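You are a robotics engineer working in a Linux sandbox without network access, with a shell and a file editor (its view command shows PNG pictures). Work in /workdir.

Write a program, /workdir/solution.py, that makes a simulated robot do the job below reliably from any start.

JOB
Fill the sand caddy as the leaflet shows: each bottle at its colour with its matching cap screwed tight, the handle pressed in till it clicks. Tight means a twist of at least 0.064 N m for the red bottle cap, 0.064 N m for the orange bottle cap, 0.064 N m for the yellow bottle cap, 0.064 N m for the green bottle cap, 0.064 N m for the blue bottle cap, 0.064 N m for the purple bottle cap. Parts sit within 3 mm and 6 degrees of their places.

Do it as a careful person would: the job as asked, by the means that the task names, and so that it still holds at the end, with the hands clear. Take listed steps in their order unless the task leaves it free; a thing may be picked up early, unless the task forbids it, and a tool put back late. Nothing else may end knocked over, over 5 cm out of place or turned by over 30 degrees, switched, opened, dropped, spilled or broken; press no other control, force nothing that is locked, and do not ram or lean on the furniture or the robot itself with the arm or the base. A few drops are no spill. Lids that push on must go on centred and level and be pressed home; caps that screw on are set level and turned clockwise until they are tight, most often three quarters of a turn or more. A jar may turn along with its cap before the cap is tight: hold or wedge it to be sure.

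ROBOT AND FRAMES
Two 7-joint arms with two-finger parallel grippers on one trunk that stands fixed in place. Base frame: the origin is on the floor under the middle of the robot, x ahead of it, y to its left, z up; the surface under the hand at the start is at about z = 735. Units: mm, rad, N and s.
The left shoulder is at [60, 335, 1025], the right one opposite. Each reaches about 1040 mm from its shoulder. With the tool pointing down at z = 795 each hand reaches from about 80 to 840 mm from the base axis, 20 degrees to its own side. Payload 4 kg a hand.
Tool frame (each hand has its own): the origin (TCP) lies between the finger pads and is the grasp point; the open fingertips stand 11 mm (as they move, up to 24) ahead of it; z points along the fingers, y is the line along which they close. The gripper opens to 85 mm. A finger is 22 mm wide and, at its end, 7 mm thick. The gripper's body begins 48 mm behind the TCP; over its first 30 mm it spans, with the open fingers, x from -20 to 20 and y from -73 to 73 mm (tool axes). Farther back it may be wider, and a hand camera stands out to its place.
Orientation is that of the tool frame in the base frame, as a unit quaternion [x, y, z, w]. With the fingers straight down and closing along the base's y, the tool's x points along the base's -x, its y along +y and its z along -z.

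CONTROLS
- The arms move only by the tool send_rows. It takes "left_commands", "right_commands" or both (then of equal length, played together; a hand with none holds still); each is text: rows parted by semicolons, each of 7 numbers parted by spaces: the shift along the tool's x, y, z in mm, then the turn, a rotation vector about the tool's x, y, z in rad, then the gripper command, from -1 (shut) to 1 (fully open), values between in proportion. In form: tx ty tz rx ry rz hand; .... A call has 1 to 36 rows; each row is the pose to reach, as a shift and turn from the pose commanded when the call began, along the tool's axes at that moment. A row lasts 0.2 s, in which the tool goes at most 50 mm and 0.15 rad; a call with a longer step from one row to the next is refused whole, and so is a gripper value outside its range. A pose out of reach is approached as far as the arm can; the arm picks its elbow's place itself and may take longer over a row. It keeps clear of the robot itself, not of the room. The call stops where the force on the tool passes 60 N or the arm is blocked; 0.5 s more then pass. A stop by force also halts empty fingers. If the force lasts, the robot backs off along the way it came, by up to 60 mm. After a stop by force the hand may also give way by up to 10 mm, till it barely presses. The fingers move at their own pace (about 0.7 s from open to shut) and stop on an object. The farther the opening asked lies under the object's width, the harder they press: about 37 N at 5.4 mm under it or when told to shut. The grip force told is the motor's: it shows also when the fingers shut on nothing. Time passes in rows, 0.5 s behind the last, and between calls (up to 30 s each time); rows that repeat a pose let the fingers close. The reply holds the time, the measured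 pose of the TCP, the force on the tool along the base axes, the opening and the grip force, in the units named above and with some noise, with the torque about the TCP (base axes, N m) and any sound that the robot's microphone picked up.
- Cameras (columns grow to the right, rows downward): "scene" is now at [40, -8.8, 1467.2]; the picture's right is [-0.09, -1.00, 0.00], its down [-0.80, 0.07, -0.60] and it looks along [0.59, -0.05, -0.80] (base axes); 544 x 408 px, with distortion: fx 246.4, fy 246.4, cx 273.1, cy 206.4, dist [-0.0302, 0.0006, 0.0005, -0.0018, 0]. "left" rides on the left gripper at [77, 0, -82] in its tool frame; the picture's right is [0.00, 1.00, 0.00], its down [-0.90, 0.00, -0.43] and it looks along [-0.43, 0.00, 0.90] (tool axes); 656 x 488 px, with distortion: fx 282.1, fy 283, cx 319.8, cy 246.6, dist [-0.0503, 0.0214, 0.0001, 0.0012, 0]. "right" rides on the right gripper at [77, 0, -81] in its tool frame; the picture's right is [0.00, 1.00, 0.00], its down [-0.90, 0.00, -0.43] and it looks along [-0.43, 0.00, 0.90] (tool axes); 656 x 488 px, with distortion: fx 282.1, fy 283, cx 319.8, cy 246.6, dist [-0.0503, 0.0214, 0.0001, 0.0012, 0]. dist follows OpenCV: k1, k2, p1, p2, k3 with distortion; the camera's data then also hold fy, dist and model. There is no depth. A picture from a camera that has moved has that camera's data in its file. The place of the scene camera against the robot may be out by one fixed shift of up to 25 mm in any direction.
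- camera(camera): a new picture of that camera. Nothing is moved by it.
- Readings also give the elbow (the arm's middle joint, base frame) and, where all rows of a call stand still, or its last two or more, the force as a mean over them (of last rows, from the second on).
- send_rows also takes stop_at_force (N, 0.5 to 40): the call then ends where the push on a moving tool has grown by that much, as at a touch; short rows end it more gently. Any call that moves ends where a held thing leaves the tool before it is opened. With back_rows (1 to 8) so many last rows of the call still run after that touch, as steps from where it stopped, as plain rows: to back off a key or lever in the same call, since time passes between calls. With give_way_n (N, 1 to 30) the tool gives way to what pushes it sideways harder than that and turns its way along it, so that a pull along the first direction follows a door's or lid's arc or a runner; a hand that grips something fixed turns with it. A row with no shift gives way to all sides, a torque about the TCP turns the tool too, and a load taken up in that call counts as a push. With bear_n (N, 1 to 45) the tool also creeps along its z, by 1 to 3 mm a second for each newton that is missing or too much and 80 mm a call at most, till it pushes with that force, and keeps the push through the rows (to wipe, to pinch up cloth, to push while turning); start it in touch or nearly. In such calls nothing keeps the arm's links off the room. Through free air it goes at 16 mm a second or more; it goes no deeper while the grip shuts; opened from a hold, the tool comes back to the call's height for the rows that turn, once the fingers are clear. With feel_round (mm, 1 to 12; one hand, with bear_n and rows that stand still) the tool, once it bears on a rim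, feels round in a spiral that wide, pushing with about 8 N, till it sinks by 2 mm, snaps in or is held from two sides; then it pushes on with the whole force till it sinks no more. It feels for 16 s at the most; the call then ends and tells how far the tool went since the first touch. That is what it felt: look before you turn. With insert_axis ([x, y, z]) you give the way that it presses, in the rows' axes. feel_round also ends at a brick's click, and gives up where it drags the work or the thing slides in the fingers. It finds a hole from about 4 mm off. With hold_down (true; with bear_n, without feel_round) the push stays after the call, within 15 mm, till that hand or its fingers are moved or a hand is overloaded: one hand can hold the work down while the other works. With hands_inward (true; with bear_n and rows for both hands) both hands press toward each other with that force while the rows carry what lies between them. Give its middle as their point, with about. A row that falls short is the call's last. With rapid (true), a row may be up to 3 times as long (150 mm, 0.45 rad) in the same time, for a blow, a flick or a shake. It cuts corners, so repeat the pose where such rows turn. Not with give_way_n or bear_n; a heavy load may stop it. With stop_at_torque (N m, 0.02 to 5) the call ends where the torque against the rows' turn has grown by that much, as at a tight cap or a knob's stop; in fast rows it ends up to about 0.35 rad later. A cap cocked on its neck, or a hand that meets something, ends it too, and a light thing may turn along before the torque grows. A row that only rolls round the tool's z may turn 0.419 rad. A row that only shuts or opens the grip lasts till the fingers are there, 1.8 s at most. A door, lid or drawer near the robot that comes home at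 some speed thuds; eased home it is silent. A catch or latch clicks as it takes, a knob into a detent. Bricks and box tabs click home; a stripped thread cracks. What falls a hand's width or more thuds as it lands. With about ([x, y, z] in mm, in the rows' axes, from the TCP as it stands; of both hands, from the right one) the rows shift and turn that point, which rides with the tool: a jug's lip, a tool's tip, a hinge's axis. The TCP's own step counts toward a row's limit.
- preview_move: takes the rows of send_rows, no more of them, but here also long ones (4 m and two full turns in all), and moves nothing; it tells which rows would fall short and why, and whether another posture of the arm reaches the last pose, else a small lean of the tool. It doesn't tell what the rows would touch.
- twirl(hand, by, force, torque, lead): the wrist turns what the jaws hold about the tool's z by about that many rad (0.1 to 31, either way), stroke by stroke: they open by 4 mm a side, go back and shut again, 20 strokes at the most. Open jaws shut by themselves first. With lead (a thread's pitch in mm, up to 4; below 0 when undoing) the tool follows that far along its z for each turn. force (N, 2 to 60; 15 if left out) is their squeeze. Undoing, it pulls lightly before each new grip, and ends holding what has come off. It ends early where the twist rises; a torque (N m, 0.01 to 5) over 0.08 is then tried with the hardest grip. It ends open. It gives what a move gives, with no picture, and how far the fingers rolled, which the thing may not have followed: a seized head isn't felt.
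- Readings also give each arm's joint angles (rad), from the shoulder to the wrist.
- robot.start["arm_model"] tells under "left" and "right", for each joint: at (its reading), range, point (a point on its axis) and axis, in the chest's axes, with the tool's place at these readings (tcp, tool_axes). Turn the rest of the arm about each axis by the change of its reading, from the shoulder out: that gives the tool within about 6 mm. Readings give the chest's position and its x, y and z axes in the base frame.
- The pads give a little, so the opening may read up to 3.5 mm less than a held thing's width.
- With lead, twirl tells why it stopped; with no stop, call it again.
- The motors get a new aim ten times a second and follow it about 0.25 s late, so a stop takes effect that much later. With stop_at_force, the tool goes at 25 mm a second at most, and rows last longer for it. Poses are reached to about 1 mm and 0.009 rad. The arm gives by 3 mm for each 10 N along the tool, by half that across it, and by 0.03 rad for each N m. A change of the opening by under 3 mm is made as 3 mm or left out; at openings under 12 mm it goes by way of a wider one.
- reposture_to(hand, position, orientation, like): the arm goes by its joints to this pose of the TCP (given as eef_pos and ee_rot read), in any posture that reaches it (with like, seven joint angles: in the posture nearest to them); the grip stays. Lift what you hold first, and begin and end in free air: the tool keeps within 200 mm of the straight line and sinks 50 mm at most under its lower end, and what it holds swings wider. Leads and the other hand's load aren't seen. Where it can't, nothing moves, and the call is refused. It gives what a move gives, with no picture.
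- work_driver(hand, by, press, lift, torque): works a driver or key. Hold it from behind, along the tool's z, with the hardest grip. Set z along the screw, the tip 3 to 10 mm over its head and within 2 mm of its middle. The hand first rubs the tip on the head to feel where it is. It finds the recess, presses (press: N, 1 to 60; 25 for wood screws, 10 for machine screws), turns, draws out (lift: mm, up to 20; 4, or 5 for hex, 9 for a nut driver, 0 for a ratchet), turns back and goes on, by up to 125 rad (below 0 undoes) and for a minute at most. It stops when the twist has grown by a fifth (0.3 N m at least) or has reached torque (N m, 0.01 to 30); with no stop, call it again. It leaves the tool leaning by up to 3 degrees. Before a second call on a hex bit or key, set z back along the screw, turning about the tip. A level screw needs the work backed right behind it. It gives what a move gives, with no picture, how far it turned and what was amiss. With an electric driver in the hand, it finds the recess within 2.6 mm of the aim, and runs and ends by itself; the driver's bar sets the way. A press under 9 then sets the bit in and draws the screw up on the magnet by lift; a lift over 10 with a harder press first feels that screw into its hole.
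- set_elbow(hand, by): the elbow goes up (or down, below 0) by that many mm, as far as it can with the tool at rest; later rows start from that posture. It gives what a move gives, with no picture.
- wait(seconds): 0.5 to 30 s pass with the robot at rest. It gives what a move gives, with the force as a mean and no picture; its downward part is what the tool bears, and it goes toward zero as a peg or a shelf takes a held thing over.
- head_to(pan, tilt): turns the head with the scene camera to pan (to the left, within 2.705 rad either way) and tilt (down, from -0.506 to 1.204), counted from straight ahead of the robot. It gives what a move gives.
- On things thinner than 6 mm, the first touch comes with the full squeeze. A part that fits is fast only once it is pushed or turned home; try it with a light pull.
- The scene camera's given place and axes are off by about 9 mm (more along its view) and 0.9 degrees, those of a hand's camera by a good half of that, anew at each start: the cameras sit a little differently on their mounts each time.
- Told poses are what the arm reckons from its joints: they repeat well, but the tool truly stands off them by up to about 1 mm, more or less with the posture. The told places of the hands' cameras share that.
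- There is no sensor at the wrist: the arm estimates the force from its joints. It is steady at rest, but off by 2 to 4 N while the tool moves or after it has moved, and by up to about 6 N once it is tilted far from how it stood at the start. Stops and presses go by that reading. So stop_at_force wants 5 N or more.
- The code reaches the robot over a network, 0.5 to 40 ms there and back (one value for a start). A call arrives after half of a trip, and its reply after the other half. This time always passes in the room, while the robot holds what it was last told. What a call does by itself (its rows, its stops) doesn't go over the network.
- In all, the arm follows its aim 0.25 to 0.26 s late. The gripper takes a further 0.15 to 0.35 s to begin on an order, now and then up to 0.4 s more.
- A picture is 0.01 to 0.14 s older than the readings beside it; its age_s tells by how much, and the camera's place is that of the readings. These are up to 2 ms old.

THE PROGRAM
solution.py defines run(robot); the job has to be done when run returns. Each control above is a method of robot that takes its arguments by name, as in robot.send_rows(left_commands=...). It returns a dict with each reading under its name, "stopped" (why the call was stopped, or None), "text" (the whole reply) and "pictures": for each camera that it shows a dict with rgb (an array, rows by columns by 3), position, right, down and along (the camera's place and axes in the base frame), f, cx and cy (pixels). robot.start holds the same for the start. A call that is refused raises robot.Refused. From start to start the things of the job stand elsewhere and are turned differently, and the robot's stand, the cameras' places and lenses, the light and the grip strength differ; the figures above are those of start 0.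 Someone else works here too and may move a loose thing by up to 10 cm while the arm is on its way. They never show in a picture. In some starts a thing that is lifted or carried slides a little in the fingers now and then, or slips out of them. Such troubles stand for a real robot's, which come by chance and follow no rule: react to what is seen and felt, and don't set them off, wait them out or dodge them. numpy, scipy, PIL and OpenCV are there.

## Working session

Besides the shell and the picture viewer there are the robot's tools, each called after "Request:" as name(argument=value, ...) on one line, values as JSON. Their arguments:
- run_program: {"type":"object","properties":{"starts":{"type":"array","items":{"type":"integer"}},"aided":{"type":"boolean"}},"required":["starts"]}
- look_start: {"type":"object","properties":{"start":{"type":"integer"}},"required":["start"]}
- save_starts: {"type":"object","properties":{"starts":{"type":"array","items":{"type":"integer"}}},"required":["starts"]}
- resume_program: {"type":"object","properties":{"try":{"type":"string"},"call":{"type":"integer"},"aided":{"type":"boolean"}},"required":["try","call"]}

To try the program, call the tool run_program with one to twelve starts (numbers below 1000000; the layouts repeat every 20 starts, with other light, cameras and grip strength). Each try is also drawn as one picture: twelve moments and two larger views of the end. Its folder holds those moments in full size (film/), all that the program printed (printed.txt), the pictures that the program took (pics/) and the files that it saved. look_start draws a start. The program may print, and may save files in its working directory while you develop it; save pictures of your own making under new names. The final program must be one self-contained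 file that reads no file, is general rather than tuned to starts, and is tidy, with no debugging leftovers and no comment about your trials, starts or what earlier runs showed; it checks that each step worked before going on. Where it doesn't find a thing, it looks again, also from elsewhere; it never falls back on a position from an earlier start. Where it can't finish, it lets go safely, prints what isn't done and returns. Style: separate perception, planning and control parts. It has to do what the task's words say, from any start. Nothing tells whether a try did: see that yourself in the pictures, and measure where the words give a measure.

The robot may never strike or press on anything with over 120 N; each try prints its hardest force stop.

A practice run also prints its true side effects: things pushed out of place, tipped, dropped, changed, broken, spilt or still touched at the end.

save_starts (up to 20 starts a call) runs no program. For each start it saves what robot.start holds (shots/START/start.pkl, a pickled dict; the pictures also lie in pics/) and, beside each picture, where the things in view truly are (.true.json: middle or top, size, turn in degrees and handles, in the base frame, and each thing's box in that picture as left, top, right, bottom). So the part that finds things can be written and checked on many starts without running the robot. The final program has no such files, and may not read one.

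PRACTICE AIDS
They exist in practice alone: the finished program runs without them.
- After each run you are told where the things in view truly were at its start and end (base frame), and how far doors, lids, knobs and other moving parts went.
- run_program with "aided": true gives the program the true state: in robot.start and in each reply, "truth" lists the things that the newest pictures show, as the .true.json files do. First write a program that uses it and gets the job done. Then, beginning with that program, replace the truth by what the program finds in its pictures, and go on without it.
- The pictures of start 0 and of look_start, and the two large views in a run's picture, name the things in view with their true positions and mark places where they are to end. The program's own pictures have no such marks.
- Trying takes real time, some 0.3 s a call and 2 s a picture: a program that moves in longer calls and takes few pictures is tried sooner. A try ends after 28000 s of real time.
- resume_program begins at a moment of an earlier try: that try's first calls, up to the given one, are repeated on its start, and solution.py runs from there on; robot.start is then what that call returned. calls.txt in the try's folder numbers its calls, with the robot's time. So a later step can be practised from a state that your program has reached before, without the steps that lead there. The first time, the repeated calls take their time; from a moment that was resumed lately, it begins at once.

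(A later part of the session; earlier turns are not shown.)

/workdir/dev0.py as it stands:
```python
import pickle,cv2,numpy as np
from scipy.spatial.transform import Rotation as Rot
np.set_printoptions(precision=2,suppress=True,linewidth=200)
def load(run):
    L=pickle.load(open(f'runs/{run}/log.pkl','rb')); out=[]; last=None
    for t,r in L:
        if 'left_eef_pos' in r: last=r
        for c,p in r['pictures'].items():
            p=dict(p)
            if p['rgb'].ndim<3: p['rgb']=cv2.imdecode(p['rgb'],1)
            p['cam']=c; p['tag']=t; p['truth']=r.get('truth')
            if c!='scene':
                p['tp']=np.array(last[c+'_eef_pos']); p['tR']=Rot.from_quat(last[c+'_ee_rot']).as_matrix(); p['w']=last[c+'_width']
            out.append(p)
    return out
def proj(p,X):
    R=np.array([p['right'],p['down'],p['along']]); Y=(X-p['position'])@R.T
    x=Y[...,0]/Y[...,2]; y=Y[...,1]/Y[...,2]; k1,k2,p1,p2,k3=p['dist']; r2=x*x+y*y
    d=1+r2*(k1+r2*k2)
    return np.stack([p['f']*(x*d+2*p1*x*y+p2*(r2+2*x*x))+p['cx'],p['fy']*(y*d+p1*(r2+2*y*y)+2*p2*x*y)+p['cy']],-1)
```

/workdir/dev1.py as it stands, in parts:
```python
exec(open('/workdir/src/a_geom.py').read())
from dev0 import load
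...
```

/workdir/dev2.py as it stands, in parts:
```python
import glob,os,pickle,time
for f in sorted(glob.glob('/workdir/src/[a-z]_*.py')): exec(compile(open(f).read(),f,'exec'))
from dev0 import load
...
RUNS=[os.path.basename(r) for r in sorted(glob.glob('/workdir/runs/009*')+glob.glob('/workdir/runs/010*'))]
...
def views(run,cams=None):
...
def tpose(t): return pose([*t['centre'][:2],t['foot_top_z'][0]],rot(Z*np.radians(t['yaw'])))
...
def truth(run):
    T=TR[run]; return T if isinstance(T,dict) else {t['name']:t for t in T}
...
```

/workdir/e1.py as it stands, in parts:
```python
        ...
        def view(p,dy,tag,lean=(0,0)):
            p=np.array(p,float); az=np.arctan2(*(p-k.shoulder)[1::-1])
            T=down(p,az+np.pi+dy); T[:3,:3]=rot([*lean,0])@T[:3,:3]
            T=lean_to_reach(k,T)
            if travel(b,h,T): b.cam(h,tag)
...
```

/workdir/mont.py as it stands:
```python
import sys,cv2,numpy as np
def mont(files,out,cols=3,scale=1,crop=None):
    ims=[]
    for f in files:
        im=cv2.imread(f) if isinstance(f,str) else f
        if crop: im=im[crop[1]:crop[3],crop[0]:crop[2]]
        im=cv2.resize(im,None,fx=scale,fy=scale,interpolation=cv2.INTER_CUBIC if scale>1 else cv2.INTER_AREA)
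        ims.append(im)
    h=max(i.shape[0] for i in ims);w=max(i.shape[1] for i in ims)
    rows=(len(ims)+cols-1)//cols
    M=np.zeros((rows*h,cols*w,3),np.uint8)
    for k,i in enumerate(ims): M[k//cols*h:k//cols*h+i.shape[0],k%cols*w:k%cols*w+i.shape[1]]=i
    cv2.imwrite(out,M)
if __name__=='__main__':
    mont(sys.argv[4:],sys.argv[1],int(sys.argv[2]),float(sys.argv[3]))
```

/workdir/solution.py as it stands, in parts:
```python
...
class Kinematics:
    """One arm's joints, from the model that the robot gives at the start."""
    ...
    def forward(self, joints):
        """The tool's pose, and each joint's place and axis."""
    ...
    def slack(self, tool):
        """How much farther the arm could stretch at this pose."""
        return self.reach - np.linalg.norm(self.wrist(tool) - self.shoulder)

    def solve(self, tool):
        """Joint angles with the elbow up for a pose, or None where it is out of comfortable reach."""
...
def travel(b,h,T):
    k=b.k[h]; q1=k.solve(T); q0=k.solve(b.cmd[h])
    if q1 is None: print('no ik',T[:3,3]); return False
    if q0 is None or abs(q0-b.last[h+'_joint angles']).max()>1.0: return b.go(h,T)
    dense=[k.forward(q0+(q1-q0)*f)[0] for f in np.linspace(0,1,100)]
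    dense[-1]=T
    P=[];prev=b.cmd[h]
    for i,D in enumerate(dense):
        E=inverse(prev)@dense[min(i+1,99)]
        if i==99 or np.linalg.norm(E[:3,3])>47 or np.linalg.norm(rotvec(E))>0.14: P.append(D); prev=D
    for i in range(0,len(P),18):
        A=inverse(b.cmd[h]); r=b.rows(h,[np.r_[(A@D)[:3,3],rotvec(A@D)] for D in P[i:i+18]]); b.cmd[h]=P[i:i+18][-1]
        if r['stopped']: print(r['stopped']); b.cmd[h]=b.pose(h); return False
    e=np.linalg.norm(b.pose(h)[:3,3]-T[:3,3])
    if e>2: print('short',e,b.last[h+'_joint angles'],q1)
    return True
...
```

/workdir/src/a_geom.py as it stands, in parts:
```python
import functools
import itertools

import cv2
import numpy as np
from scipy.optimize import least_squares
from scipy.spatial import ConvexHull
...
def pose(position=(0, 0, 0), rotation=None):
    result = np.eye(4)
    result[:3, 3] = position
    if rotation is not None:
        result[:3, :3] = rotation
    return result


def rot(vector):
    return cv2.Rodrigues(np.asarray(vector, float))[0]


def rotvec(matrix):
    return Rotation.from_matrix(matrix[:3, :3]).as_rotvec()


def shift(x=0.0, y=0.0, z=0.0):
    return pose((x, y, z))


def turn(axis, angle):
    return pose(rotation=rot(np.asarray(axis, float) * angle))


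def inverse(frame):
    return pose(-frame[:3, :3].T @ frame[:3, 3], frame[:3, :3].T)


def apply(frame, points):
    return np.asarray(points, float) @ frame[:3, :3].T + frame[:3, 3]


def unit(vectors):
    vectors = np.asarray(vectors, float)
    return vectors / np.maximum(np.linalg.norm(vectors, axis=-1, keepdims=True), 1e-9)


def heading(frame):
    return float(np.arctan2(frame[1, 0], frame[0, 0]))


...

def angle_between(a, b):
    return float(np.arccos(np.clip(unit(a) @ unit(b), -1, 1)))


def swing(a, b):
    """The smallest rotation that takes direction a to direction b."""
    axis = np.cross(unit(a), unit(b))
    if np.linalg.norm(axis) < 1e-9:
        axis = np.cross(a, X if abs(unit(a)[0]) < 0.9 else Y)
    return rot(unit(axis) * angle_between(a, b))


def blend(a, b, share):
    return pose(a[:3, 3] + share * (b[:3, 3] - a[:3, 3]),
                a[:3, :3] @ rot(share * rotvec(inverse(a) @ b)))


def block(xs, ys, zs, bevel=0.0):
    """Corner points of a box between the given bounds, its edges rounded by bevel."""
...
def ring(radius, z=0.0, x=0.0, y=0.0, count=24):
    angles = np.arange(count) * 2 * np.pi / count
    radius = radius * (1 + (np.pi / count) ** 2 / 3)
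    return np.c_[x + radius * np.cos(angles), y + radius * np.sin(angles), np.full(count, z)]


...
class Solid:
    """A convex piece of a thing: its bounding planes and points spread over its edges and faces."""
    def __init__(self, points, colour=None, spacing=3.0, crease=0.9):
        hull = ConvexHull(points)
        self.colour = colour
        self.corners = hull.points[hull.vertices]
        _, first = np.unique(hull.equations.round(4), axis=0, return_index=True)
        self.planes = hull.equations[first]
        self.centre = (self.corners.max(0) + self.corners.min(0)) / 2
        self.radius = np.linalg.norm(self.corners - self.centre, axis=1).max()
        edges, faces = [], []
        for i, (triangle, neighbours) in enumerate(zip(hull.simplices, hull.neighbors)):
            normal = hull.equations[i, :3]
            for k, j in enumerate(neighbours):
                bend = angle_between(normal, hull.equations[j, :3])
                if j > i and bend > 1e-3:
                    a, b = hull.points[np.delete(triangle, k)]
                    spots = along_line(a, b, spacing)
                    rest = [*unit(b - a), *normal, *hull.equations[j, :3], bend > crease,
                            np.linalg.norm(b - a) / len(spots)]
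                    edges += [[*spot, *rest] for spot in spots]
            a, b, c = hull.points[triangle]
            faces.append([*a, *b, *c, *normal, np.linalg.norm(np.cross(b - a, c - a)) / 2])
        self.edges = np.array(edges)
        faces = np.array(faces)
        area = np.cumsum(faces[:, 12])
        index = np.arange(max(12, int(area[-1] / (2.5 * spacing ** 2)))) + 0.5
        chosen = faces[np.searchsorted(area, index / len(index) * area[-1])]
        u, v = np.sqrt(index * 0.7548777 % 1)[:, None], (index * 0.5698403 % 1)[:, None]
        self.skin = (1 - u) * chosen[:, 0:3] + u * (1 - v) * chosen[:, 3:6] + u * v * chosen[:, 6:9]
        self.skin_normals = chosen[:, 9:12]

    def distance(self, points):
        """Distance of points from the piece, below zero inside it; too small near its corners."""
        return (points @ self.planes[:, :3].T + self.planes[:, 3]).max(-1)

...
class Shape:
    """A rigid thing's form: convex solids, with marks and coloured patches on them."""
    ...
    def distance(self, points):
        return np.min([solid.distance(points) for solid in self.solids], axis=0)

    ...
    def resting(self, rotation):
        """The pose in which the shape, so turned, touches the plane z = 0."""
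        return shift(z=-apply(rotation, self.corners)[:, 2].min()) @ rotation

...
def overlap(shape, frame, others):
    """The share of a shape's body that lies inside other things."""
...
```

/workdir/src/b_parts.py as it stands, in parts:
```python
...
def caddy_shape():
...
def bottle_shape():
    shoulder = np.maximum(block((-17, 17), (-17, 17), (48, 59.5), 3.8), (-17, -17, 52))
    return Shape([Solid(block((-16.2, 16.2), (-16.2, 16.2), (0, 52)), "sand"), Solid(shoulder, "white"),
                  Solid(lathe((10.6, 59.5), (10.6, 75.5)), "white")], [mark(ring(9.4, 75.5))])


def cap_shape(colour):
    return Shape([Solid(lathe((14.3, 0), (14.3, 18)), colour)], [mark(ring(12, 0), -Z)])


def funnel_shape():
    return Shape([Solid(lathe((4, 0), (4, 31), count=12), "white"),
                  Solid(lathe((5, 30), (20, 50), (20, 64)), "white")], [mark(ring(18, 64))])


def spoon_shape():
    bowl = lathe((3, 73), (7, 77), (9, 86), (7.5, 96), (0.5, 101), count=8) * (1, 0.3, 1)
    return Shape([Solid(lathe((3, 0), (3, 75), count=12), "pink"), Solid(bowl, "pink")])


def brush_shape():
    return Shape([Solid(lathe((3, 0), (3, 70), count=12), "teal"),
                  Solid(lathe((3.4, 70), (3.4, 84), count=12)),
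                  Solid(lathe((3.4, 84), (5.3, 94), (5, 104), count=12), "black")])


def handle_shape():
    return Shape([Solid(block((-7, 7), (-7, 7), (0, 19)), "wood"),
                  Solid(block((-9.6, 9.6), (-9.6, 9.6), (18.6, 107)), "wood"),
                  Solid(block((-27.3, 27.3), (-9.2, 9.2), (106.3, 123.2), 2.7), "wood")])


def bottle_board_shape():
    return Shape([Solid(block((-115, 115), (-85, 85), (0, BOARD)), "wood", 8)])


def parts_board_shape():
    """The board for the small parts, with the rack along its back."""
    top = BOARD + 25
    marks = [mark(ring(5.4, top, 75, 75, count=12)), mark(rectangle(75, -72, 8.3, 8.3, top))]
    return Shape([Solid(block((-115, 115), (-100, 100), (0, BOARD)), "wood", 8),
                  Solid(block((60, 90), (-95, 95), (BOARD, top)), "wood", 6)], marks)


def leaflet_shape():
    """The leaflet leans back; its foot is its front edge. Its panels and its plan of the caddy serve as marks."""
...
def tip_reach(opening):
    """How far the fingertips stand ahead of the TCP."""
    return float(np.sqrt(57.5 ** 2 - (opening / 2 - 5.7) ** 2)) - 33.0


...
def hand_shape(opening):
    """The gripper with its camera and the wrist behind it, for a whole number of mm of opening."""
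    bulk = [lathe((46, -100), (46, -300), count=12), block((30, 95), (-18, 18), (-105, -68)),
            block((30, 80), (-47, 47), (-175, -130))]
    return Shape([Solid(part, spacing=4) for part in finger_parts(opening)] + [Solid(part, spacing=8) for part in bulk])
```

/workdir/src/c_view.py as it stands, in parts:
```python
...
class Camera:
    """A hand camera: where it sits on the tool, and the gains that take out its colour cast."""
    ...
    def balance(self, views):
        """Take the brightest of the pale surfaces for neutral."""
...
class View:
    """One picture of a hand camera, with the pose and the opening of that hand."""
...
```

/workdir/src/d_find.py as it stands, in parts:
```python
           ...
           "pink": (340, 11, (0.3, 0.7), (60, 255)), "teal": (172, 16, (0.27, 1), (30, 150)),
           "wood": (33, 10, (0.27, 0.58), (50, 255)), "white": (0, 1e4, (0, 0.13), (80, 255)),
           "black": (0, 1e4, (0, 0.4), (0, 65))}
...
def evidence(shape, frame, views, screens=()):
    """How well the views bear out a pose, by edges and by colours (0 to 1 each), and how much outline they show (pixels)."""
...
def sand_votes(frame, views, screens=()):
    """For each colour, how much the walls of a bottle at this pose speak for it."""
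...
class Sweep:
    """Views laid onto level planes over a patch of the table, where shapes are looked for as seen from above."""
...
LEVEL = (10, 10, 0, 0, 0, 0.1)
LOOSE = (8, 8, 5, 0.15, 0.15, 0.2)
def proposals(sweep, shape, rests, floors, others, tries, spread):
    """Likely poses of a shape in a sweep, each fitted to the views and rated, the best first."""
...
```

```bash
cd /workdir; git init -q . 2>/dev/null; python - <<'E'
s=open('src/a_geom.py').read()
s=s.replace("from scipy.optimize import least_squares","from scipy.optimize import least_squares, linear_sum_assignment")
s=s.replace("import functools\n","import collections\nimport functools\n").replace("import itertools\n","import itertools\nimport re\n")
s=s.replace('''        self.centre = (self.corners.max(0) + self.corners.min(0)) / 2
        self.radius = np.linalg.norm(self.corners - self.centre, axis=1).max()
        edges, faces = [], []''','''        self.low, self.high = self.corners.min(0), self.corners.max(0)
        edges, faces = [], []''')
s=s.replace('''def angle_between(a, b):''','''def tilt(frame):
    """How far a frame's z leans from the plumb line, whichever way up it is."""
    return float(np.arccos(min(1.0, abs(frame[2, 2]))))


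def angle_between(a, b):''')
open('src/a_geom.py','w').write(s)
s=open('src/d_find.py').read()
s=s.replace('"white": (0, 1e4, (0, 0.13), (80, 255))','"white": (0, 1e4, (0, 0.13), (65, 255))')
open('src/d_find.py','w').write(s)
E
cat > src/b_things.py <<'E'


# A way to hold a thing: the tool's pose in the thing's frame, the width between the pads, and how poor a choice it is.
Hold = collections.namedtuple("Hold", "tool width cost")


def holds(point, width, depth, leans, cost=0.0, closing=Y, coming=-Z):
    """Holds on a point that lies depth ahead of the TCP, with the tool leaning about its closing line by degrees."""
    axes = np.array([np.cross(closing, coming), closing, coming]).T
    return [Hold(pose(point, axes) @ turn(Y, np.radians(lean)) @ shift(z=-depth), width, cost)
            for lean in sorted({*leans, *(-lean for lean in leans)})]


def any_heading(rotation):
    return [(turn(Z, (k - 0.5) * np.pi / 2) @ rotation, np.pi / 2) for k in range(4)]


class Thing:
    """A thing on the table: what is known of it beforehand, and where it is thought to be.

    rests are the ways it can lie, each with the range of headings to try; it looks and serves the same after
    each of `turns` equal turns about its z. goal is its pose in the caddy, reached by going down by depth.
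    """

    def __init__(self, name, shape, rests, turns=1, ways=(), goal=None, depth=0.0):
        self.name, self.shape, self.rests, self.holds = name, shape, rests, ways
        self.twins = [turn(Z, 2 * np.pi * k / turns) for k in range(turns)]
        self.goal, self.depth = goal, depth
        self.frame = None
        self.placed = False

    def move_to(self, frame):
        """Take a new pose; a round thing is rolled so that its y lies level."""
        if len(self.twins) > 4:
            level = np.cross(Z, frame[:3, 2]) if tilt(frame) > 0.3 else Y
            local = level @ frame[:3, :3]
            frame = frame @ turn(Z, np.arctan2(-local[0], local[1]))
        self.frame = frame


class Bottle(Thing):
    def __init__(self, colour, shape):
        ways = (holds((0, 0, 46), 34, 16, (0, 10, 20, 30)) + holds((0, 0, 44), 34, 10, (40, 50, 60), 0.1) +
                holds((0, 0, 34), 34, 12, (60, 75, 90, 105), 0.1) + holds((0, 0, 19), 34, 14, (75, 90, 105, 120), 0.1))
        super().__init__(f"{colour} bottle", shape, [(np.eye(4), np.pi / 2)] + any_heading(turn(X, np.pi / 2)), 4, ways,
                         shift(*POCKETS[colour], 7), 21)
        self.colour = colour
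        self.votes = None


class Cap(Thing):
    SET_ON, TIGHT = 67.4, 61.3

    def __init__(self, bottle):
        ways = (holds((0, 0, 9), 28.6, 18, (0,)) + holds((0, 0, 9), 28.6, 15, (12, 25, 40), 0.1) +
                holds((0, 0, 9), 28.6, 18, (90, 140, 155, 180), 0.1))
        rests = [(np.eye(4), 0), (turn(Y, np.pi), 0), (turn(Y, np.pi / 2), np.pi)]
        super().__init__(f"{bottle.colour} cap", cap_shape(bottle.colour), rests, 24, ways,
                         bottle.goal @ shift(z=self.SET_ON), 8)
        self.bottle = bottle


def stick(name, shape, turns, x, height, width):
    """The brush or the spoon, held by its rod just under its head."""
    ways = (holds((0, 0, height), width, 8, (0, 10, 20, 30)) + holds((0, 0, height - 8), 6, 20, (45, 60, 75, 90), 0.3) +
            holds((0, 0, height - 12), 6, 20, (45, 60, 75, 90), 0.4, X) + holds((0, 0, 28), 6, 21, (75, 90, 105), 0.2) +
            holds((0, 0, 28), 6, 21, (75, 90, 105), 0.2, X))
    return Thing(name, shape, [(np.eye(4), np.pi * (turns == 2))] + any_heading(turn(X, np.pi / 2)), turns, ways,
                 shift(x, 0, 7), 21)


def funnel():
    ways = (holds((0, 0, 57), 40, 13, (0, 10, 20, 30)) + holds((0, 0, 57), 40, 14, (45, 60, 75, 90, 105), 0.1) +
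            holds((0, 0, 53), 40, 14, (60, 75, 90), 0.15) + holds((0, 0, 18), 8, 20, (60, 75, 90, 120, 150), 0.6) +
            holds((0, 0, 57), 40, 16, (150, 180), 0.3))
    rests = [(np.eye(4), 0), (turn(Y, np.pi), 0)] + any_heading(turn(Y, 1.1)) + any_heading(turn(Y, 1.4))
    return Thing("funnel", funnel_shape(), rests, 24, ways, shift(-66, 0, 7), 21)


def handle():
    ways = holds((0, 0, 114), 18.5, 11, (0, 12, 25)) + holds((0, 0, 114), 54.6, 14, (0, 15, 30, 45, 60, 75, 90), 0.3, X)
    for height in (32, 46, 60, 74, 88):
        ways += holds((0, 0, height), 19.2, 19, (60, 75, 90, 105, 120), abs(height - 68) / 120, X)
    ways += holds((0, 0, 85), 19.2, 15, (45,), 0.3, X) + holds((0, 0, 7), 14, 19, (75, 90, 105), 0.8, X)
    ways += holds((0, 0, 50), 19.2, 14, (150, 180), 0.3)
    for closing, coming in itertools.product((Z, -Z), (Y, -Y)):
        ways += holds((22, 0, 114.7), 17, 18, (0, 15), 0.9, closing, coming)
    rests = [(np.eye(4), np.pi), (turn(X, np.pi), np.pi)] + any_heading(turn(X, np.pi / 2))
    return Thing("handle", handle_shape(), rests, 2, ways, shift(0, 0, CADDY_TOP - 18.6), 18.6)
E
cat > src/e_scene.py <<'E'


class Scene:
    """Where all things are, as far as the pictures have shown."""

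    def __init__(self):
        shape = bottle_shape()
        self.bottles = [Bottle(colour, shape) for colour in POCKETS]
        self.caps = [Cap(bottle) for bottle in self.bottles]
        self.tools = [stick("brush", brush_shape(), 24, 86, 70, 6.8), stick("spoon", spoon_shape(), 2, 52, 76, 6), funnel()]
        self.handle = handle()
        self.parts = self.bottles + self.caps + self.tools + [self.handle]
        self.caddy = Thing("caddy", caddy_shape(), any_heading(np.eye(4)))
        self.leaflet = Thing("leaflet", leaflet_shape(), [(turn(Z, -1), 2)])
        self.parts_board = Thing("parts board", parts_board_shape(), any_heading(np.eye(4)))
        self.bottle_board = Thing("bottle board", bottle_board_shape(), [(np.eye(4), np.pi)])
        self.fixtures = [self.leaflet, self.parts_board, self.bottle_board]
        self.carried = None

    def others(self, *but):
        """Shapes and poses of all things that are known, but for these and the one in a hand."""
        return [(thing.shape, thing.frame) for thing in [self.caddy] + self.fixtures + self.parts
                if thing.frame is not None and thing not in but and thing is not self.carried]

    def contents(self):
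        return [part for part in self.parts if part.placed]

    def move_caddy(self, frame):
        if self.caddy.frame is not None:
            for part in self.contents():
                part.frame = frame @ inverse(self.caddy.frame) @ part.frame
        self.caddy.frame = frame

    def rate(self, thing, frame, views, screens=()):
        edges, colours, length = evidence(thing.shape, frame, views, self.others(thing) + list(screens))
        return edges * colours, length

    def find_large(self, thing, views, screens=()):
        """Look for the caddy or a fixture all over the table; tells whether it was found."""
        others = self.others(thing, *self.contents()) + list(screens)
        rated = proposals(Sweep(views, (640, 0), (400, 520), 5.0), thing.shape, thing.rests, [TABLE_Z], others, 4, LEVEL)
        if not rated or rated[0][0] < (0.4 if thing is self.caddy else 0.33):
            return False
        frame = fit(thing.shape, rated[0][1], views, LEVEL, others)
        if thing is self.caddy:
            self.move_caddy(frame)
        else:
            thing.frame = frame
        return True

    def refit_fixtures(self, views):
        for thing in self.fixtures:
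            if thing.frame is not None:
                thing.frame = fit(thing.shape, thing.frame, views, (1, 1, 0, 0, 0, 0.01), self.others(thing))

    def track_caddy(self, view, screens=()):
        """Follow the caddy in a close view; tells whether it is still about where it was."""
        for reaches in ((3, 2, 1.2, 0.8), (14, 10, 7, 5, 3, 2, 1.2, 0.8)):
            before = self.caddy.frame
            self.move_caddy(fit(self.caddy.shape, before, [view], LEVEL, self.others(self.caddy) + list(screens), reaches))
            if evidence(self.caddy.shape, self.caddy.frame, [view], self.others(self.caddy) + list(screens))[0] > 0.55:
                return True
            self.move_caddy(before)
        return False

    def settle(self, thing, frame, views, spread):
        """Fit a thing that is nearly plumb as plumb."""
        if tilt(frame) < 0.07 and thing not in self.tools[:2]:
            middle = shift(*apply(frame, thing.shape.centre))
            frame = middle @ pose(rotation=swing(frame[:3, 2], Z * np.sign(frame[2, 2]))) @ inverse(middle) @ frame
            spread = (*spread[:3], 0, 0, spread[5])
        return fit(thing.shape, frame, views, spread, self.others(thing), (2.5, 1.5, 1, 0.8))

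    def track(self, thing, views):
        """Follow a part in new views. It counts as lost if they show its place without it; tells whether it was seen."""
        spread = (3, 3, 0.4, 0.01, 0.01, 0.1) if len(views) == 1 else (3, 3, 2, 0.05, 0.05, 0.1)
        frame = fit(thing.shape, thing.frame, views, spread, self.others(thing), (5, 3.5))
        frame = self.settle(thing, frame, views, spread)
        rating, length = self.rate(thing, frame, views)
        if length < 60:
            return False
        if rating < 0.3:
            thing.frame = None
            return False
        thing.move_to(frame)
        return True

    def update(self, views, spot, wanted, floors):
        """Check the loose parts that the views show, and look around a spot for those of the wanted that are lost.

        Returns places that merit a closer look.
        """
        for part in self.parts:
            if part.frame is not None and not part.placed and np.abs(part.frame[:2, 3] - spot[:2]).max() < 130:
                self.track(part, views)
        sweep, hints = Sweep(views, spot[:2], (200, 190)), []
        lost = [part for part in wanted if part.frame is None]
        for part in lost:
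            if not isinstance(part, Bottle):
                rated = proposals(sweep, part.shape, part.rests, floors, self.others(), 4 if isinstance(part, Cap) else 8, LOOSE)
                if rated and rated[0][0] > 0.45:
                    part.move_to(self.settle(part, rated[0][1], views, LOOSE))
                elif rated and rated[0][0] > 0.2:
                    hints.append((part, apply(rated[0][1], part.shape.centre)))
        bottles = [part for part in lost if isinstance(part, Bottle)]
        if bottles:
            shape, free = bottles[0].shape, list(bottles)
            for rating, frame in proposals(sweep, shape, bottles[0].rests, floors, self.others(), 8 + 2 * len(free), LOOSE):
                if free and rating > 0.2 and overlap(shape, frame, self.others()) < 0.2:
                    if rating > 0.36:
                        free[-1].frame = self.settle(free[-1], frame, views, LOOSE)
                        free.pop().votes = None
                    else:
                        hints.append((free[-1], apply(frame, shape.centre)))
            self.name_bottles(views)
        return hints

    def name_bottles(self, views):
        """Share out the loose bottles that are known among the colours still to be placed."""
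        loose = [bottle for bottle in self.bottles if not bottle.placed and bottle is not self.carried]
        seen = [(bottle.frame, bottle.votes or sand_votes(bottle.frame, views, self.others(bottle)))
                for bottle in loose if bottle.frame is not None]
        table = np.array([[votes[bottle.colour] for bottle in loose] for _, votes in seen]).reshape(-1, len(loose))
        for bottle in loose:
            bottle.frame = bottle.votes = None
        for row, column in zip(*linear_sum_assignment(table, maximize=True)):
            loose[column].frame, loose[column].votes = seen[row]

    def in_hand(self, thing, held, view, screens=()):
        """The pose in the tool's frame of a held thing, which may have slid or turned between the pads."""
        screens = self.others(thing) + list(screens)
        pinch = view.tool @ shift(z=12)

        def attempt(frame, spread, reaches):
            frame = fit(thing.shape, frame, [view], spread, screens, reaches, pinch)
            edges, colours, _ = evidence(thing.shape, frame, [view], screens)
            return edges * (0.5 + colours), frame

        rating, frame = attempt(view.tool @ held, (1.5, 0.7, 0.7, 0.008, 0.02, 0.008), (2.5, 1.5, 1, 0.7))
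        down = unit(-view.tool[2, :3] * (1, 0, 1))
        slid = [attempt(pinch @ shift(*down * slide) @ turn(Y, angle) @ inverse(pinch) @ view.tool @ held,
                        (4, 0.7, 4, 0.008, 0.15, 0.008), (4, 3, 2, 1.3, 1, 0.7))
                for slide, angle in ((0, 0), (5, 0), (11, 0), (2, 0.15), (2, -0.15), (2, 0.35), (2, -0.35))]
        better, other = max(slid, key=lambda entry: entry[0])
        if better > 1.12 * rating:
            rating, frame = better, other
        return inverse(view.tool) @ frame, rating
E
cp src/kin.py /tmp/kin.py; cat > src/f_kin.py <<'E'


# ======================================================================
# Planning
# ======================================================================
E
tail -n +2 src/kin.py >> src/f_kin.py; head -12 src/f_kin.py; cat runs/008_start0/printed.txt | tail -30 | cut -c1-330; python - <<'E'
import pickle
L=pickle.load(open('/workdir/runs/008_start0/log.pkl','rb'))
for t,r in L:
    if t=='twirl' or r.get('stopped'): print(t,[l for l in r['text'].split('\n') if not l.startswith(('left','right','chest','head','time'))],[k for k in r if not k.startswith(('left','right'))])
E
```

```text
# ======================================================================
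# Planning
# ======================================================================

class Kinematics:
    """One arm's joints, from the model that the robot gives at the start."""

    def __init__(self, start, side):
        model = start["arm_model"][side]
        chest = pose(start["chest position"], np.array(start["chest axes"]).T)
['stopped', 'text', 'time_s', 'chest position', 'chest axes', 'head pan, tilt', 'stopped in row 7 (right hand)', 'truth', 'pictures', 'arm_model']
    cap [358.0, 51.0, 819.0] -28.0 bottle -3.0 -3.0 -0.035
twirl right t 138.3 [356.5  51.6 831.7]  F [-0.8, -0.5, 0.6] Tz -0.16 w 42.3 0.0 ['fingers rolled: 12.252', 'strokes: 6', 'stopped: the twist at the wrist rose to the torque asked for']
    cap [357.0, 51.0, 812.0] -26.0 bottle -1.0 -3.0 -1.817
twirl right t 150.3 [356.   51.8 832. ]  F [-0.5, 0.3, 0.3] Tz -0.06 w 42.3 0.0 ['fingers rolled: 0.035', 'strokes: 2', 'stopped: the twist at the wrist rose to the torque asked for']
    cap [357.0, 51.0, 812.0] -36.0 bottle -11.0 -12.0 -1.963
twirl right t 162.4 [356.4  51.8 832. ]  F [0.6, 0.5, -0.4] Tz -0.03 w 42.3 0.1 ['fingers rolled: 0.035', 'strokes: 2', 'stopped: the twist at the wrist rose to the torque asked for']
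    cap [357.0, 51.0, 812.0] -46.0 bottle -21.0 -20.0 -2.108
twirl ['fingers rolled: 12.252', 'strokes: 6', 'stopped: the twist at the wrist rose to the torque asked for'] ['stopped', 'text', 'time_s', 'chest position', 'chest axes', 'head pan, tilt', 'fingers rolled', 'strokes', 'truth', 'pictures']
twirl ['fingers rolled: 0.035', 'strokes: 2', 'stopped: the twist at the wrist rose to the torque asked for'] ['stopped', 'text', 'time_s', 'chest position', 'chest axes', 'head pan, tilt', 'fingers rolled', 'strokes', 'truth', 'pictures']
twirl ['fingers rolled: 0.035', 'strokes: 2', 'stopped: the twist at the wrist rose to the torque asked for'] ['stopped', 'text', 'time_s', 'chest position', 'chest axes', 'head pan, tilt', 'fingers rolled', 'strokes', 'truth', 'pictures']
```

```bash
cd /workdir; sed -i '/^import re$/d' src/a_geom.py; sed -i 's/brush_shape(), 24, 86, 70, 6.8)/brush_shape(), 24, 86, 62, 6.8)/' src/e_scene.py
cat > src/g_plan.py <<'E'


class Obstacles:
    """Shapes that a moving shape has to keep clear of, above a floor."""

    def __init__(self, items, floor=TABLE_Z):
        self.floor = floor
        self.solids = [(solid, inverse(frame)) for shape, frame in items for solid in shape.solids]
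        corners = [apply(frame, solid.corners) for shape, frame in items for solid in shape.solids]
        self.low = np.array([points.min(0) for points in corners]).reshape(-1, 3)
        self.high = np.array([points.max(0) for points in corners]).reshape(-1, 3)

    def gap(self, shape, frame, limit=16.0):
        """The least distance to them, up to limit; below zero where the shape cuts into one."""
        points = apply(frame, shape.hull)
        gap = min(limit, points[:, 2].min() - self.floor)
        close = (self.low < points.max(0) + limit).all(1) & (self.high > points.min(0) - limit).all(1)
        x, y, z = points.T.copy()
        for index in np.flatnonzero(close):
            low, high = self.low[index] - limit, self.high[index] + limit
            near = (z < high[2]) & (z > low[2]) & (x > low[0]) & (x < high[0]) & (y > low[1]) & (y < high[1])
            if near.any():
                solid, back = self.solids[index]
                gap = min(gap, solid.distance(apply(back, points[near])).min())
        return gap


STANDOFF = 65.0
MAX_LEAN = 0.9
CADDY_REACH = 685.0

# Where a hand grips or lets go, how far it is open there, and how poor a choice that is.
Stance = collections.namedtuple("Stance", "cost arm tool opening")
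# A thing changing hands: its pose in the room, and how the second hand takes it.
Relay = collections.namedtuple("Relay", "cost frame stance hold")


def plumb_tool(position, bearing):
    """The tool pointing down, with its camera toward the bearing."""
    return pose(position, rot(Z * bearing) @ np.diag([1.0, -1.0, -1.0]))


def lean_of(tool):
    return angle_between(tool[:3, 2], -Z)


def straight(start, end, step, twist_step=0.13):
    """Poses from start (left out) to end, no farther apart than the steps."""
    count = max(np.linalg.norm(end[:3, 3] - start[:3, 3]) / step, np.linalg.norm(rotvec(inverse(start) @ end)) / twist_step)
    count = max(1, int(np.ceil(count)))
    return [blend(start, end, k / count) for k in range(1, count + 1)]


def cheapest(options, evaluate):
    """The best outcome among options that begin with a lower bound of their cost; None if none works out."""
    best = None
    for option in sorted(options, key=lambda option: option[0]):
        if best is not None and option[0] >= best[0]:
            break
        outcome = evaluate(*option)
        if outcome is not None and (best is None or outcome[0] < best[0]):
            best = outcome
    return best


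class Planner:
    """Chooses grips, places, viewpoints and routes for the scene as it is known."""

    def __init__(self, scene, arms):
        self.scene, self.arms = scene, arms
        self.flank = Shape([Solid(block((-400, 400), (-150, 150), (0, 130)), spacing=100)])

    def partner(self, arm):
        return self.arms[arm is self.arms[0]]

    def flanks(self):
        """The room beside the boards, where other things stand that are not looked at."""
        boards = ((self.scene.bottle_board, 85), (self.scene.parts_board, 100))
        return [(self.flank, shift(board.frame[0, 3], board.frame[1, 3] + np.sign(board.frame[1, 3]) * (half + 230), TABLE_Z))
                for board, half in boards if board.frame is not None]

    def stance(self, cost, arm, tool, width, obstacles):
        """How a hand best opens round a width at this pose, coming along its axis and leaving upward; None if it can't."""
        joints = arm.kinematics.solve(tool)
        ends = (tool @ shift(z=-STANDOFF), shift(z=35) @ tool)
        if joints is None or min(map(arm.kinematics.slack, ends)) < 8:
            return None
        shut = hand_shape(round(width))
        if obstacles.gap(shut, tool) < 0.8:
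            return None
        rising = min(obstacles.gap(shut, shift(z=height) @ tool) for height in (9, 22, 40))
        options = []
        for play in (9, 6, 3.5):
            opening = 2 * round(max(width / 2 + play, 8))
            hand = hand_shape(opening)
            gap = min(rising, *(obstacles.gap(hand, tool @ shift(z=-back)) for back in (8, 20, 40, STANDOFF)))
            if min(gap, obstacles.gap(hand, tool)) > 0.8:
                options.append((0.8 * max(0, 1 - gap / 10) ** 2 + 0.04 * (9 - play), opening))
            if gap > 9:
                break
        if not options:
            return None
        tightness, opening = min(options)
        cost += tightness + 0.04 * abs(joints[6]) + 0.01 * max(0, 45 - arm.kinematics.slack(tool))
        cost += min(1.5, -0.03 * Obstacles(self.flanks(), 0).gap(hand_shape(opening), tool, 0))
        return Stance(cost, arm, tool, opening)

    def placing(self, arm, part, hold):
        """The best stance for setting a part, so held, in its place."""
        limit = 0.12 if isinstance(part, Cap) else MAX_LEAN
        tools = [self.scene.caddy.frame @ part.goal @ twin @ hold.tool for twin in part.twins]
        if lean_of(tools[0]) > limit:
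            return None
        obstacles = Obstacles(self.scene.others(part))
        return cheapest([(1.2 * lean_of(tool) + 0.04 * self.awkwardness(arm, tool), tool) for tool in tools],
                        lambda cost, tool: self.stance(cost, arm, tool, hold.width, obstacles))

    @staticmethod
    def awkwardness(arm, tool):
        """How far the camera is turned from pointing away from the shoulder."""
        return angle_between(tool[:3, 0] * (1, 1, 0), (tool[:3, 3] - arm.kinematics.shoulder) * (1, 1, 0))

    def relay(self, giver, part, hold):
        """The best way for the other hand to take a part over, from straight above its top."""
        taker, options = self.partner(giver), []
        for second in part.holds:
            if lean_of(second.tool) < 0.25 and angle_between(hold.tool[:3, 2], second.tool[:3, 2]) > 0.7:
                options += [(second.cost + lean_of(second.tool), second._replace(tool=twin @ second.tool))
                            for twin in part.twins[::max(1, len(part.twins) // 4)]]

        def evaluate(cost, second):
            opening = 2 * round(second.width / 2 + 8)
            gap = min(Obstacles([(hand_shape(round(still.width)), still.tool)], -np.inf).gap(
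                hand_shape(2 * round(moving.width / 2 + 8)), moving.tool @ shift(z=-back))
                for still, moving in ((hold, second), (second, hold)) for back in (0, 12, 30))
            placing = self.placing(taker, part, second) if gap > 3 else None
            frame = self.meeting(giver, part, hold, second) if placing else None
            if frame is None:
                return None
            cost += placing.cost + 0.05 * max(0, 10 - gap)
            return Relay(cost, frame, Stance(0, taker, frame @ second.tool, opening), second)

        return cheapest(options, evaluate)

    def meeting(self, giver, part, first, second):
        """A pose for a part, low over the table's front, at which both hands can have these holds on it."""
        a, b = first.tool[:3, 2], second.tool[:3, 2]
        across = unit(a - b)
        middle = unit(a + b) if np.linalg.norm(a + b) > 0.2 else unit(np.cross(across, first.tool[:3, 1]))
        local = np.array([across, middle, np.cross(across, middle)])
        obstacles = Obstacles(self.scene.others(part))
        hands = ((giver, first), (self.partner(giver), second))
        for z, x, roll, yaw in itertools.product((810, 860, 920, 980), (420, 360, 480), (0, -0.5, 0.5, 3.14), (0, 0.4, -0.4)):
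            world = rot(Z * yaw) @ rot(Y * roll) @ np.array([-giver.sign * Y, -Z, giver.sign * X]).T
            frame = pose((x, 0, z), world @ local) @ shift(*-part.shape.centre)
            if all(lean_of(frame @ hold.tool) < 1.65 and obstacles.gap(hand_shape(60), tool) > 15 and
                   arm.kinematics.solve(tool) is not None
                   for arm, hold in hands for tool in (frame @ hold.tool, frame @ hold.tool @ shift(z=-STANDOFF))):
                if obstacles.gap(part.shape, frame) > 15:
                    return frame
        return None

    def picking(self, part):
        """The best stance and hold for taking a part up, counting what it then takes to set it in place."""
        obstacles, options, onward = Obstacles(self.scene.others(part)), [], {}
        for arm, (index, hold), twin in itertools.product(self.arms, enumerate(part.holds), part.twins):
            tool = part.frame @ twin @ hold.tool
            if lean_of(tool) < MAX_LEAN and arm.kinematics.slack(tool) > 10:
                cost = hold.cost + 1.2 * lean_of(tool) + 0.04 * self.awkwardness(arm, tool) + 0.2 * (arm.sign * tool[1, 3] < 0)
                options.append((cost + min(1.2 * lean_of(hold.tool), 1.0), cost, arm, index, tool))

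        def evaluate(_, cost, arm, index, tool):
            hold = part.holds[index]
            stance = self.stance(cost, arm, tool, hold.width, obstacles)
            if stance is None:
                return None
            if (arm, index) not in onward:
                onward[arm, index] = self.carrying_on(arm, part, hold)[0]
            return stance.cost + onward[arm, index], stance, hold

        best = cheapest(options, evaluate)
        return best and best[1:]

    def carrying_on(self, arm, part, hold):
        """What to do with a held part, and at what cost: set it in (a Stance), hand it over (a Relay) or lay it down (None)."""
        options = [(5.0, None)]
        placing = self.placing(arm, part, hold)
        if placing:
            options.append((placing.cost, placing))
        if not placing or placing.cost > 1.0:
            relay = self.relay(arm, part, hold)
            if relay:
                options.append((1.0 + relay.cost, relay))
        return min(options, key=lambda option: option[0])

    def laying_down(self, arm, part, hold):
        """A stance for laying a held part on a free spot in front, the way it lay before."""
        rotation = min((rest for rest, _ in part.rests), key=lambda rest: abs(rest[2, 2] - part.frame[2, 2]))
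        twin = max(part.twins, key=lambda twin: (rotation @ twin)[2, :3] @ part.frame[2, :3])
        rest = part.shape.resting(rotation @ twin)
        rest = shift(*-apply(rest, part.shape.centre)[:2], TABLE_Z) @ rest
        obstacles, room = Obstacles(self.scene.others(part)), Obstacles(self.scene.others(part), 0)
        frames = [shift(x, y) @ turn(Z, k * np.pi / 4) @ rest
                  for x in range(340, 600, 40) for y in range(-280, 281, 40) for k in range(8)]
        return cheapest([(np.hypot(frame[0, 3] - 420, frame[1, 3] - 80 * arm.sign) / 500 +
                          0.1 * self.awkwardness(arm, frame @ hold.tool), frame) for frame in frames],
                        lambda cost, frame: None if room.gap(part.shape, frame, 45) < 40 else
                        self.stance(cost, arm, shift(z=1) @ frame @ hold.tool, hold.width, obstacles))

    def caddy_in_reach(self, frame, margin=0.0):
        places = apply(frame, [(x, y, 0) for x, y in POCKETS.values()])
        return all(np.linalg.norm((places - arm.kinematics.shoulder)[:, :2], axis=1).max() < CADDY_REACH - margin
                   for arm in self.arms)

    def sliding(self):
        """How to draw the caddy into both arms' reach: a stance, the width gripped and the caddy's new pose."""
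        caddy, contents = self.scene.caddy, self.scene.contents()
        around = Obstacles(self.scene.others(caddy, *contents), 0)
        leeway = min(4.0, around.gap(caddy.shape, caddy.frame) - 0.5)
        seated = [part for part in contents if isinstance(part, Bottle)]
        grips = [(part.frame @ twin @ part.holds[3].tool, 34) for part in seated for twin in part.twins]
        grips += [(caddy.frame @ shift(x, y) @ plumb_tool((0, 0, CADDY_TOP + 12), bearing), 30.4)
                  for x in (-33, 33) for y in (-52, 52) for bearing in (np.pi / 2, -np.pi / 2)
                  if not any(abs(part.goal[0, 3] - x) < 40 and part.goal[1, 3] == y for part in seated)]
        hindrances = Obstacles(self.scene.others(caddy, *seated))

        def evaluate(cost, goal):
            way = straight(caddy.frame, goal, 12, 0.1)
            if around.gap(caddy.shape, goal) < 12 or any(around.gap(caddy.shape, frame) < leeway for frame in way):
                return None
            for arm, (tool, width) in sorted(itertools.product(self.arms, grips), key=lambda pair: self.awkwardness(
                    pair[0], pair[1][0]) - pair[0].kinematics.slack(pair[1][0]) / 40):
                carried = [frame @ inverse(caddy.frame) @ tool for frame in [caddy.frame] + way]
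                if all(arm.kinematics.solve(step) is not None for step in (shift(z=STANDOFF) @ tool, carried[-1])):
                    if all(hindrances.gap(hand_shape(42), step) > 5 for step in carried):
                        return cost, Stance(0, arm, tool, width + 11.6), width, goal
            return None

        goals = [shift(x, y) @ caddy.frame @ turn(Z, angle)
                 for x in range(0, -340, -20) for y in range(-200, 201, 20) for angle in (0, 0.3, -0.3)]
        best = cheapest([(np.linalg.norm((goal - caddy.frame)[:2] * (200, 200, 0, 1)), goal) for goal in goals
                         if goal[0, 3] > 400 and self.caddy_in_reach(goal, 12)], evaluate)
        return best and best[1:]

    def viewpoint(self, arm, spot, radius, eye):
        """A tool pose that has the camera at eye, or as near as it can get, with a disc round the spot well in view."""
        obstacles = Obstacles(self.scene.others() + self.flanks())
        disc = np.vstack([spot, spot + ring(radius, count=8), spot + ring(radius / 2, count=4)])
        inward = unit((arm.kinematics.shoulder - eye) * (1, 1, 0))
        options = []
        for retreat, lean, bearing in itertools.product((0, 40, 80, 130, 200), (0, 0.25, 0.5), np.arange(12) * np.pi / 6):
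            for toward in (inward, unit((eye - spot) * (1, 1, 0)))[:2 if lean else 1]:
                tool = pose(rotation=rot(np.cross(Z, toward) * lean)) @ plumb_tool((0, 0, 0), bearing)
                tool[:3, 3] = eye + retreat * inward - tool[:3, :3] @ arm.camera.mount[:3, 3]
                if arm.kinematics.slack(tool) > 20:
                    x, y, z = apply(inverse(tool @ arm.camera.mount), disc).T
                    seen = (np.abs(x) < z) & (y > -0.8 * z) & ((y < 0.18 * z) | ((np.abs(x) < 0.3 * z) & (y < 0.5 * z)))
                    swivel = np.linalg.norm(rotvec(inverse(arm.aim) @ tool))
                    options.append((retreat / 300 + 0.3 * lean + 0.03 * swivel - seen.mean() - 0.3 * seen[0], tool))
        best = cheapest(options, lambda cost, tool: (cost, tool) if arm.kinematics.solve(tool) is not None and
                        all(obstacles.gap(shape, frame, 25) > 22 for shape, frame in arm.body(tool)) else None)
        return best and best[1]

    @staticmethod
    def rising(arm, tool, height):
        """Poses from this one up to a height, drawn in toward the shoulder where the arm's reach ends."""
        path = [tool]
        while path[-1][2, 3] < height - 1:
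            higher = shift(z=min(20, height - path[-1][2, 3])) @ path[-1]
            inward = unit((arm.kinematics.shoulder - higher[:3, 3]) * (1, 1, 0))
            path.append(shift(*inward * 1.2 * np.clip(12 - arm.kinematics.slack(higher), 0, 15)) @ higher)
        return path

    def route(self, arm, target):
        """The lowest free way for a hand and its load to a pose: up, across by its joints, and down. None if there is none."""
        partner = self.partner(arm)
        known = self.scene.others() + partner.body(partner.aim)

        def gap(tool):
            return min(obstacles.gap(shape, frame) for shape, frame in arm.body(tool))

        for obstacles in (Obstacles(known + self.flanks()), Obstacles(known)):
            margins = [min(6, gap(tool) - 1.5) for tool in (arm.aim, target)]
            for height in (0, 850, 885, 920, 960, 1000, 1050, 1100):
                up, down = self.rising(arm, arm.aim, height), self.rising(arm, target, height)
                first, last = arm.kinematics.solve(up[-1]), arm.kinematics.solve(down[-1])
                if first is None or last is None:
                    continue
                count = int(np.abs(last - first).max() / 0.03 + np.linalg.norm(up[-1] - down[-1]) / 15) + 2
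                across = [arm.kinematics.forward(joints)[0] for joints in np.linspace(first, last, count)]
                if all(gap(tool) > margin for leg, margin in ((across[::2], 12), (up, margins[0]), (down, margins[1]))
                       for tool in leg):
                    return up, across, down[::-1]
        return None
E
cat > src/h_arm.py <<'E'


# ======================================================================
# Control
# ======================================================================

class Setback(Exception):
    """A step did not go as planned; it can be tried again."""


class Arm:
    """One arm with its gripper and camera. aim is the pose last commanded; hold is its hold on the part it carries."""

    def __init__(self, robot, side):
        self.robot, self.side = robot, side
        self.sign = 1 if side == "left" else -1
        self.kinematics = Kinematics(robot.start, side)
        self.camera = Camera()
        self.reading = robot.start
        self.aim = self.measured()
        self.opening = 85.0
        self.part = self.hold = None

    def read(self, name):
        return self.reading[f"{self.side}_{name}"]

    def measured(self):
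        return pose(self.read("eef_pos"), Rotation.from_quat(self.read("ee_rot")).as_matrix())

    def load(self, tool):
        return [(self.part.shape, tool @ inverse(self.hold.tool))] if self.part else []

    def body(self, tool):
        """Shapes and poses of the hand and of what it carries, with the tool at this pose."""
        return [(hand_shape(2 * round(max(self.opening, self.read("width")) / 2)), tool)] + self.load(tool)

    def grips(self, width):
        return max(2.0, width - 4.5) < self.read("width") < width + 6

    def look(self):
        picture = self.robot.camera(camera=self.side)["pictures"][self.side]
        return View(picture, self.camera, self.read("eef_pos"), self.read("width"))

    def send(self, path, **options):
        """Go through poses, one a row; returns why the arm stopped short, or None."""
        for first in range(0, len(path), 18):
            poses = path[first:first + 18]
            steps = [inverse(self.aim) @ tool for tool in poses]
            rows = ";".join(" ".join(f"{value:.4f}" for value in (*step[:3, 3], *rotvec(step), self.opening / 42.5 - 1))
                            for step in steps)
            self.reading = self.robot.send_rows(**{f"{self.side}_commands": rows}, **options)
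            short = np.linalg.norm(self.measured()[:3, 3] - poses[-1][:3, 3]) > 4
            self.aim = blend(poses[-1], self.measured(), 1.0 if self.reading["stopped"] or short or options.get("bear_n") else 0.5)
            if self.part and not self.grips(self.hold.width):
                raise Setback(f"the {self.part.name} left the {self.side} hand")
            if self.reading["stopped"]:
                return self.reading["stopped"]
        return None

    def go(self, path):
        """Follow a path through free air, in rows as long as they may be."""
        rows, last = [], self.aim
        dense = [step for a, b in zip([self.aim] + path, path) for step in straight(a, b, 12, 0.04)]
        for tool, following in zip(dense, dense[1:]):
            step = inverse(last) @ following
            if np.linalg.norm(step[:3, 3]) > 42 or np.linalg.norm(rotvec(step)) > 0.125:
                rows.append(tool)
                last = tool
        stopped = self.send(rows + dense[-1:])
        if stopped or np.linalg.norm(self.measured()[:3, 3] - path[-1][:3, 3]) > 4:
            raise Setback(f"the {self.side} arm did not get there: {stopped or 'it fell short'}")

    def feel(self, target, force, step=5.0):
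        """Go straight to a pose, but only as far as a touch; returns how many mm it stayed short."""
        self.send(straight(self.aim, target, step, 0.03), stop_at_force=force)
        return float(np.linalg.norm(self.measured()[:3, 3] - target[:3, 3]))

    def grip(self, opening):
        self.opening = opening
        self.send([self.aim])

    def release(self, opening):
        self.part = self.hold = None
        self.grip(opening)

    def straighten(self):
        """Bring the elbow back up, where moving by rows has let it wander."""
        joints = self.kinematics.solve(self.aim)
        if joints is not None and np.abs(joints - self.read("joint angles")).max() > 0.6:
            self.reading = self.robot.reposture_to(hand=self.side, position=self.aim[:3, 3].tolist(), like=joints.tolist(),
                                                   orientation=Rotation.from_matrix(self.aim[:3, :3]).as_quat().tolist())
            self.aim = self.measured()

    def twirl(self, angle, **options):
        """Turn what is between the jaws; returns how far the fingers rolled, and whether the twist ended it."""
        self.reading = self.robot.twirl(hand=self.side, by=angle, **options)
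        self.aim, self.opening = self.measured(), self.read("width")
        return abs(self.reading["fingers rolled"]), "twist" in (self.reading["stopped"] or "")
E
cat > src/i_job.py <<'E'


class Job:
    """Fills the caddy part by part, looking before and after each step."""

    def __init__(self, robot):
        self.robot = robot
        self.scene = Scene()
        self.arms = [Arm(robot, "left"), Arm(robot, "right")]
        self.planner = Planner(self.scene, self.arms)
        bottles, caps = self.scene.bottles, self.scene.caps
        self.order = bottles[:3] + caps[:3] + bottles[3:] + caps[3:] + self.scene.tools + [self.scene.handle]
        self.done = []
        self.last_seen = {}

    # ---- moving about

    def travel(self, arm, target):
        if arm.aim[2, 3] > 890:
            arm.straighten()
        legs = self.planner.route(arm, target)
        if legs is None:
            raise Setback(f"no free way for the {arm.side} arm")
        up, across, down = legs
        for leg in (up[1:], across[1:], down[1:]):
            if leg:
                arm.go(leg)

    def park(self, arm):
        home = plumb_tool((330, 400 * arm.sign, 1000), 0)
        if np.linalg.norm(arm.aim - home) > 5:
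            self.travel(arm, home)

    def look_from(self, arm, spot, radius, eyes):
        """Views of a disc round a spot, from those of the camera places that the arm can get near."""
        self.park(self.planner.partner(arm))
        if not arm.part:
            arm.opening = 85
        views = []
        for eye in eyes:
            tool = self.planner.viewpoint(arm, np.array(spot, float), radius, np.array(eye, float))
            if tool is not None:
                self.travel(arm, tool)
                views.append(arm.look())
        if not views:
            raise Setback("no place to look from")
        return views

    # ---- finding things

    def overview(self, arm):
        views = []
        for spot, eye in (((620, 260), (480, 290)), ((620, 0), (450, 60)), ((780, 100), (560, 140))):
            views += self.look_from(arm, (spot[0], spot[1] * arm.sign, 760), 220, [(eye[0], eye[1] * arm.sign, 1150)])
        return views

    def calibrate(self, arm, views):
        """Find where the arm's camera truly sits, from four views of the caddy with the hand turned differently."""
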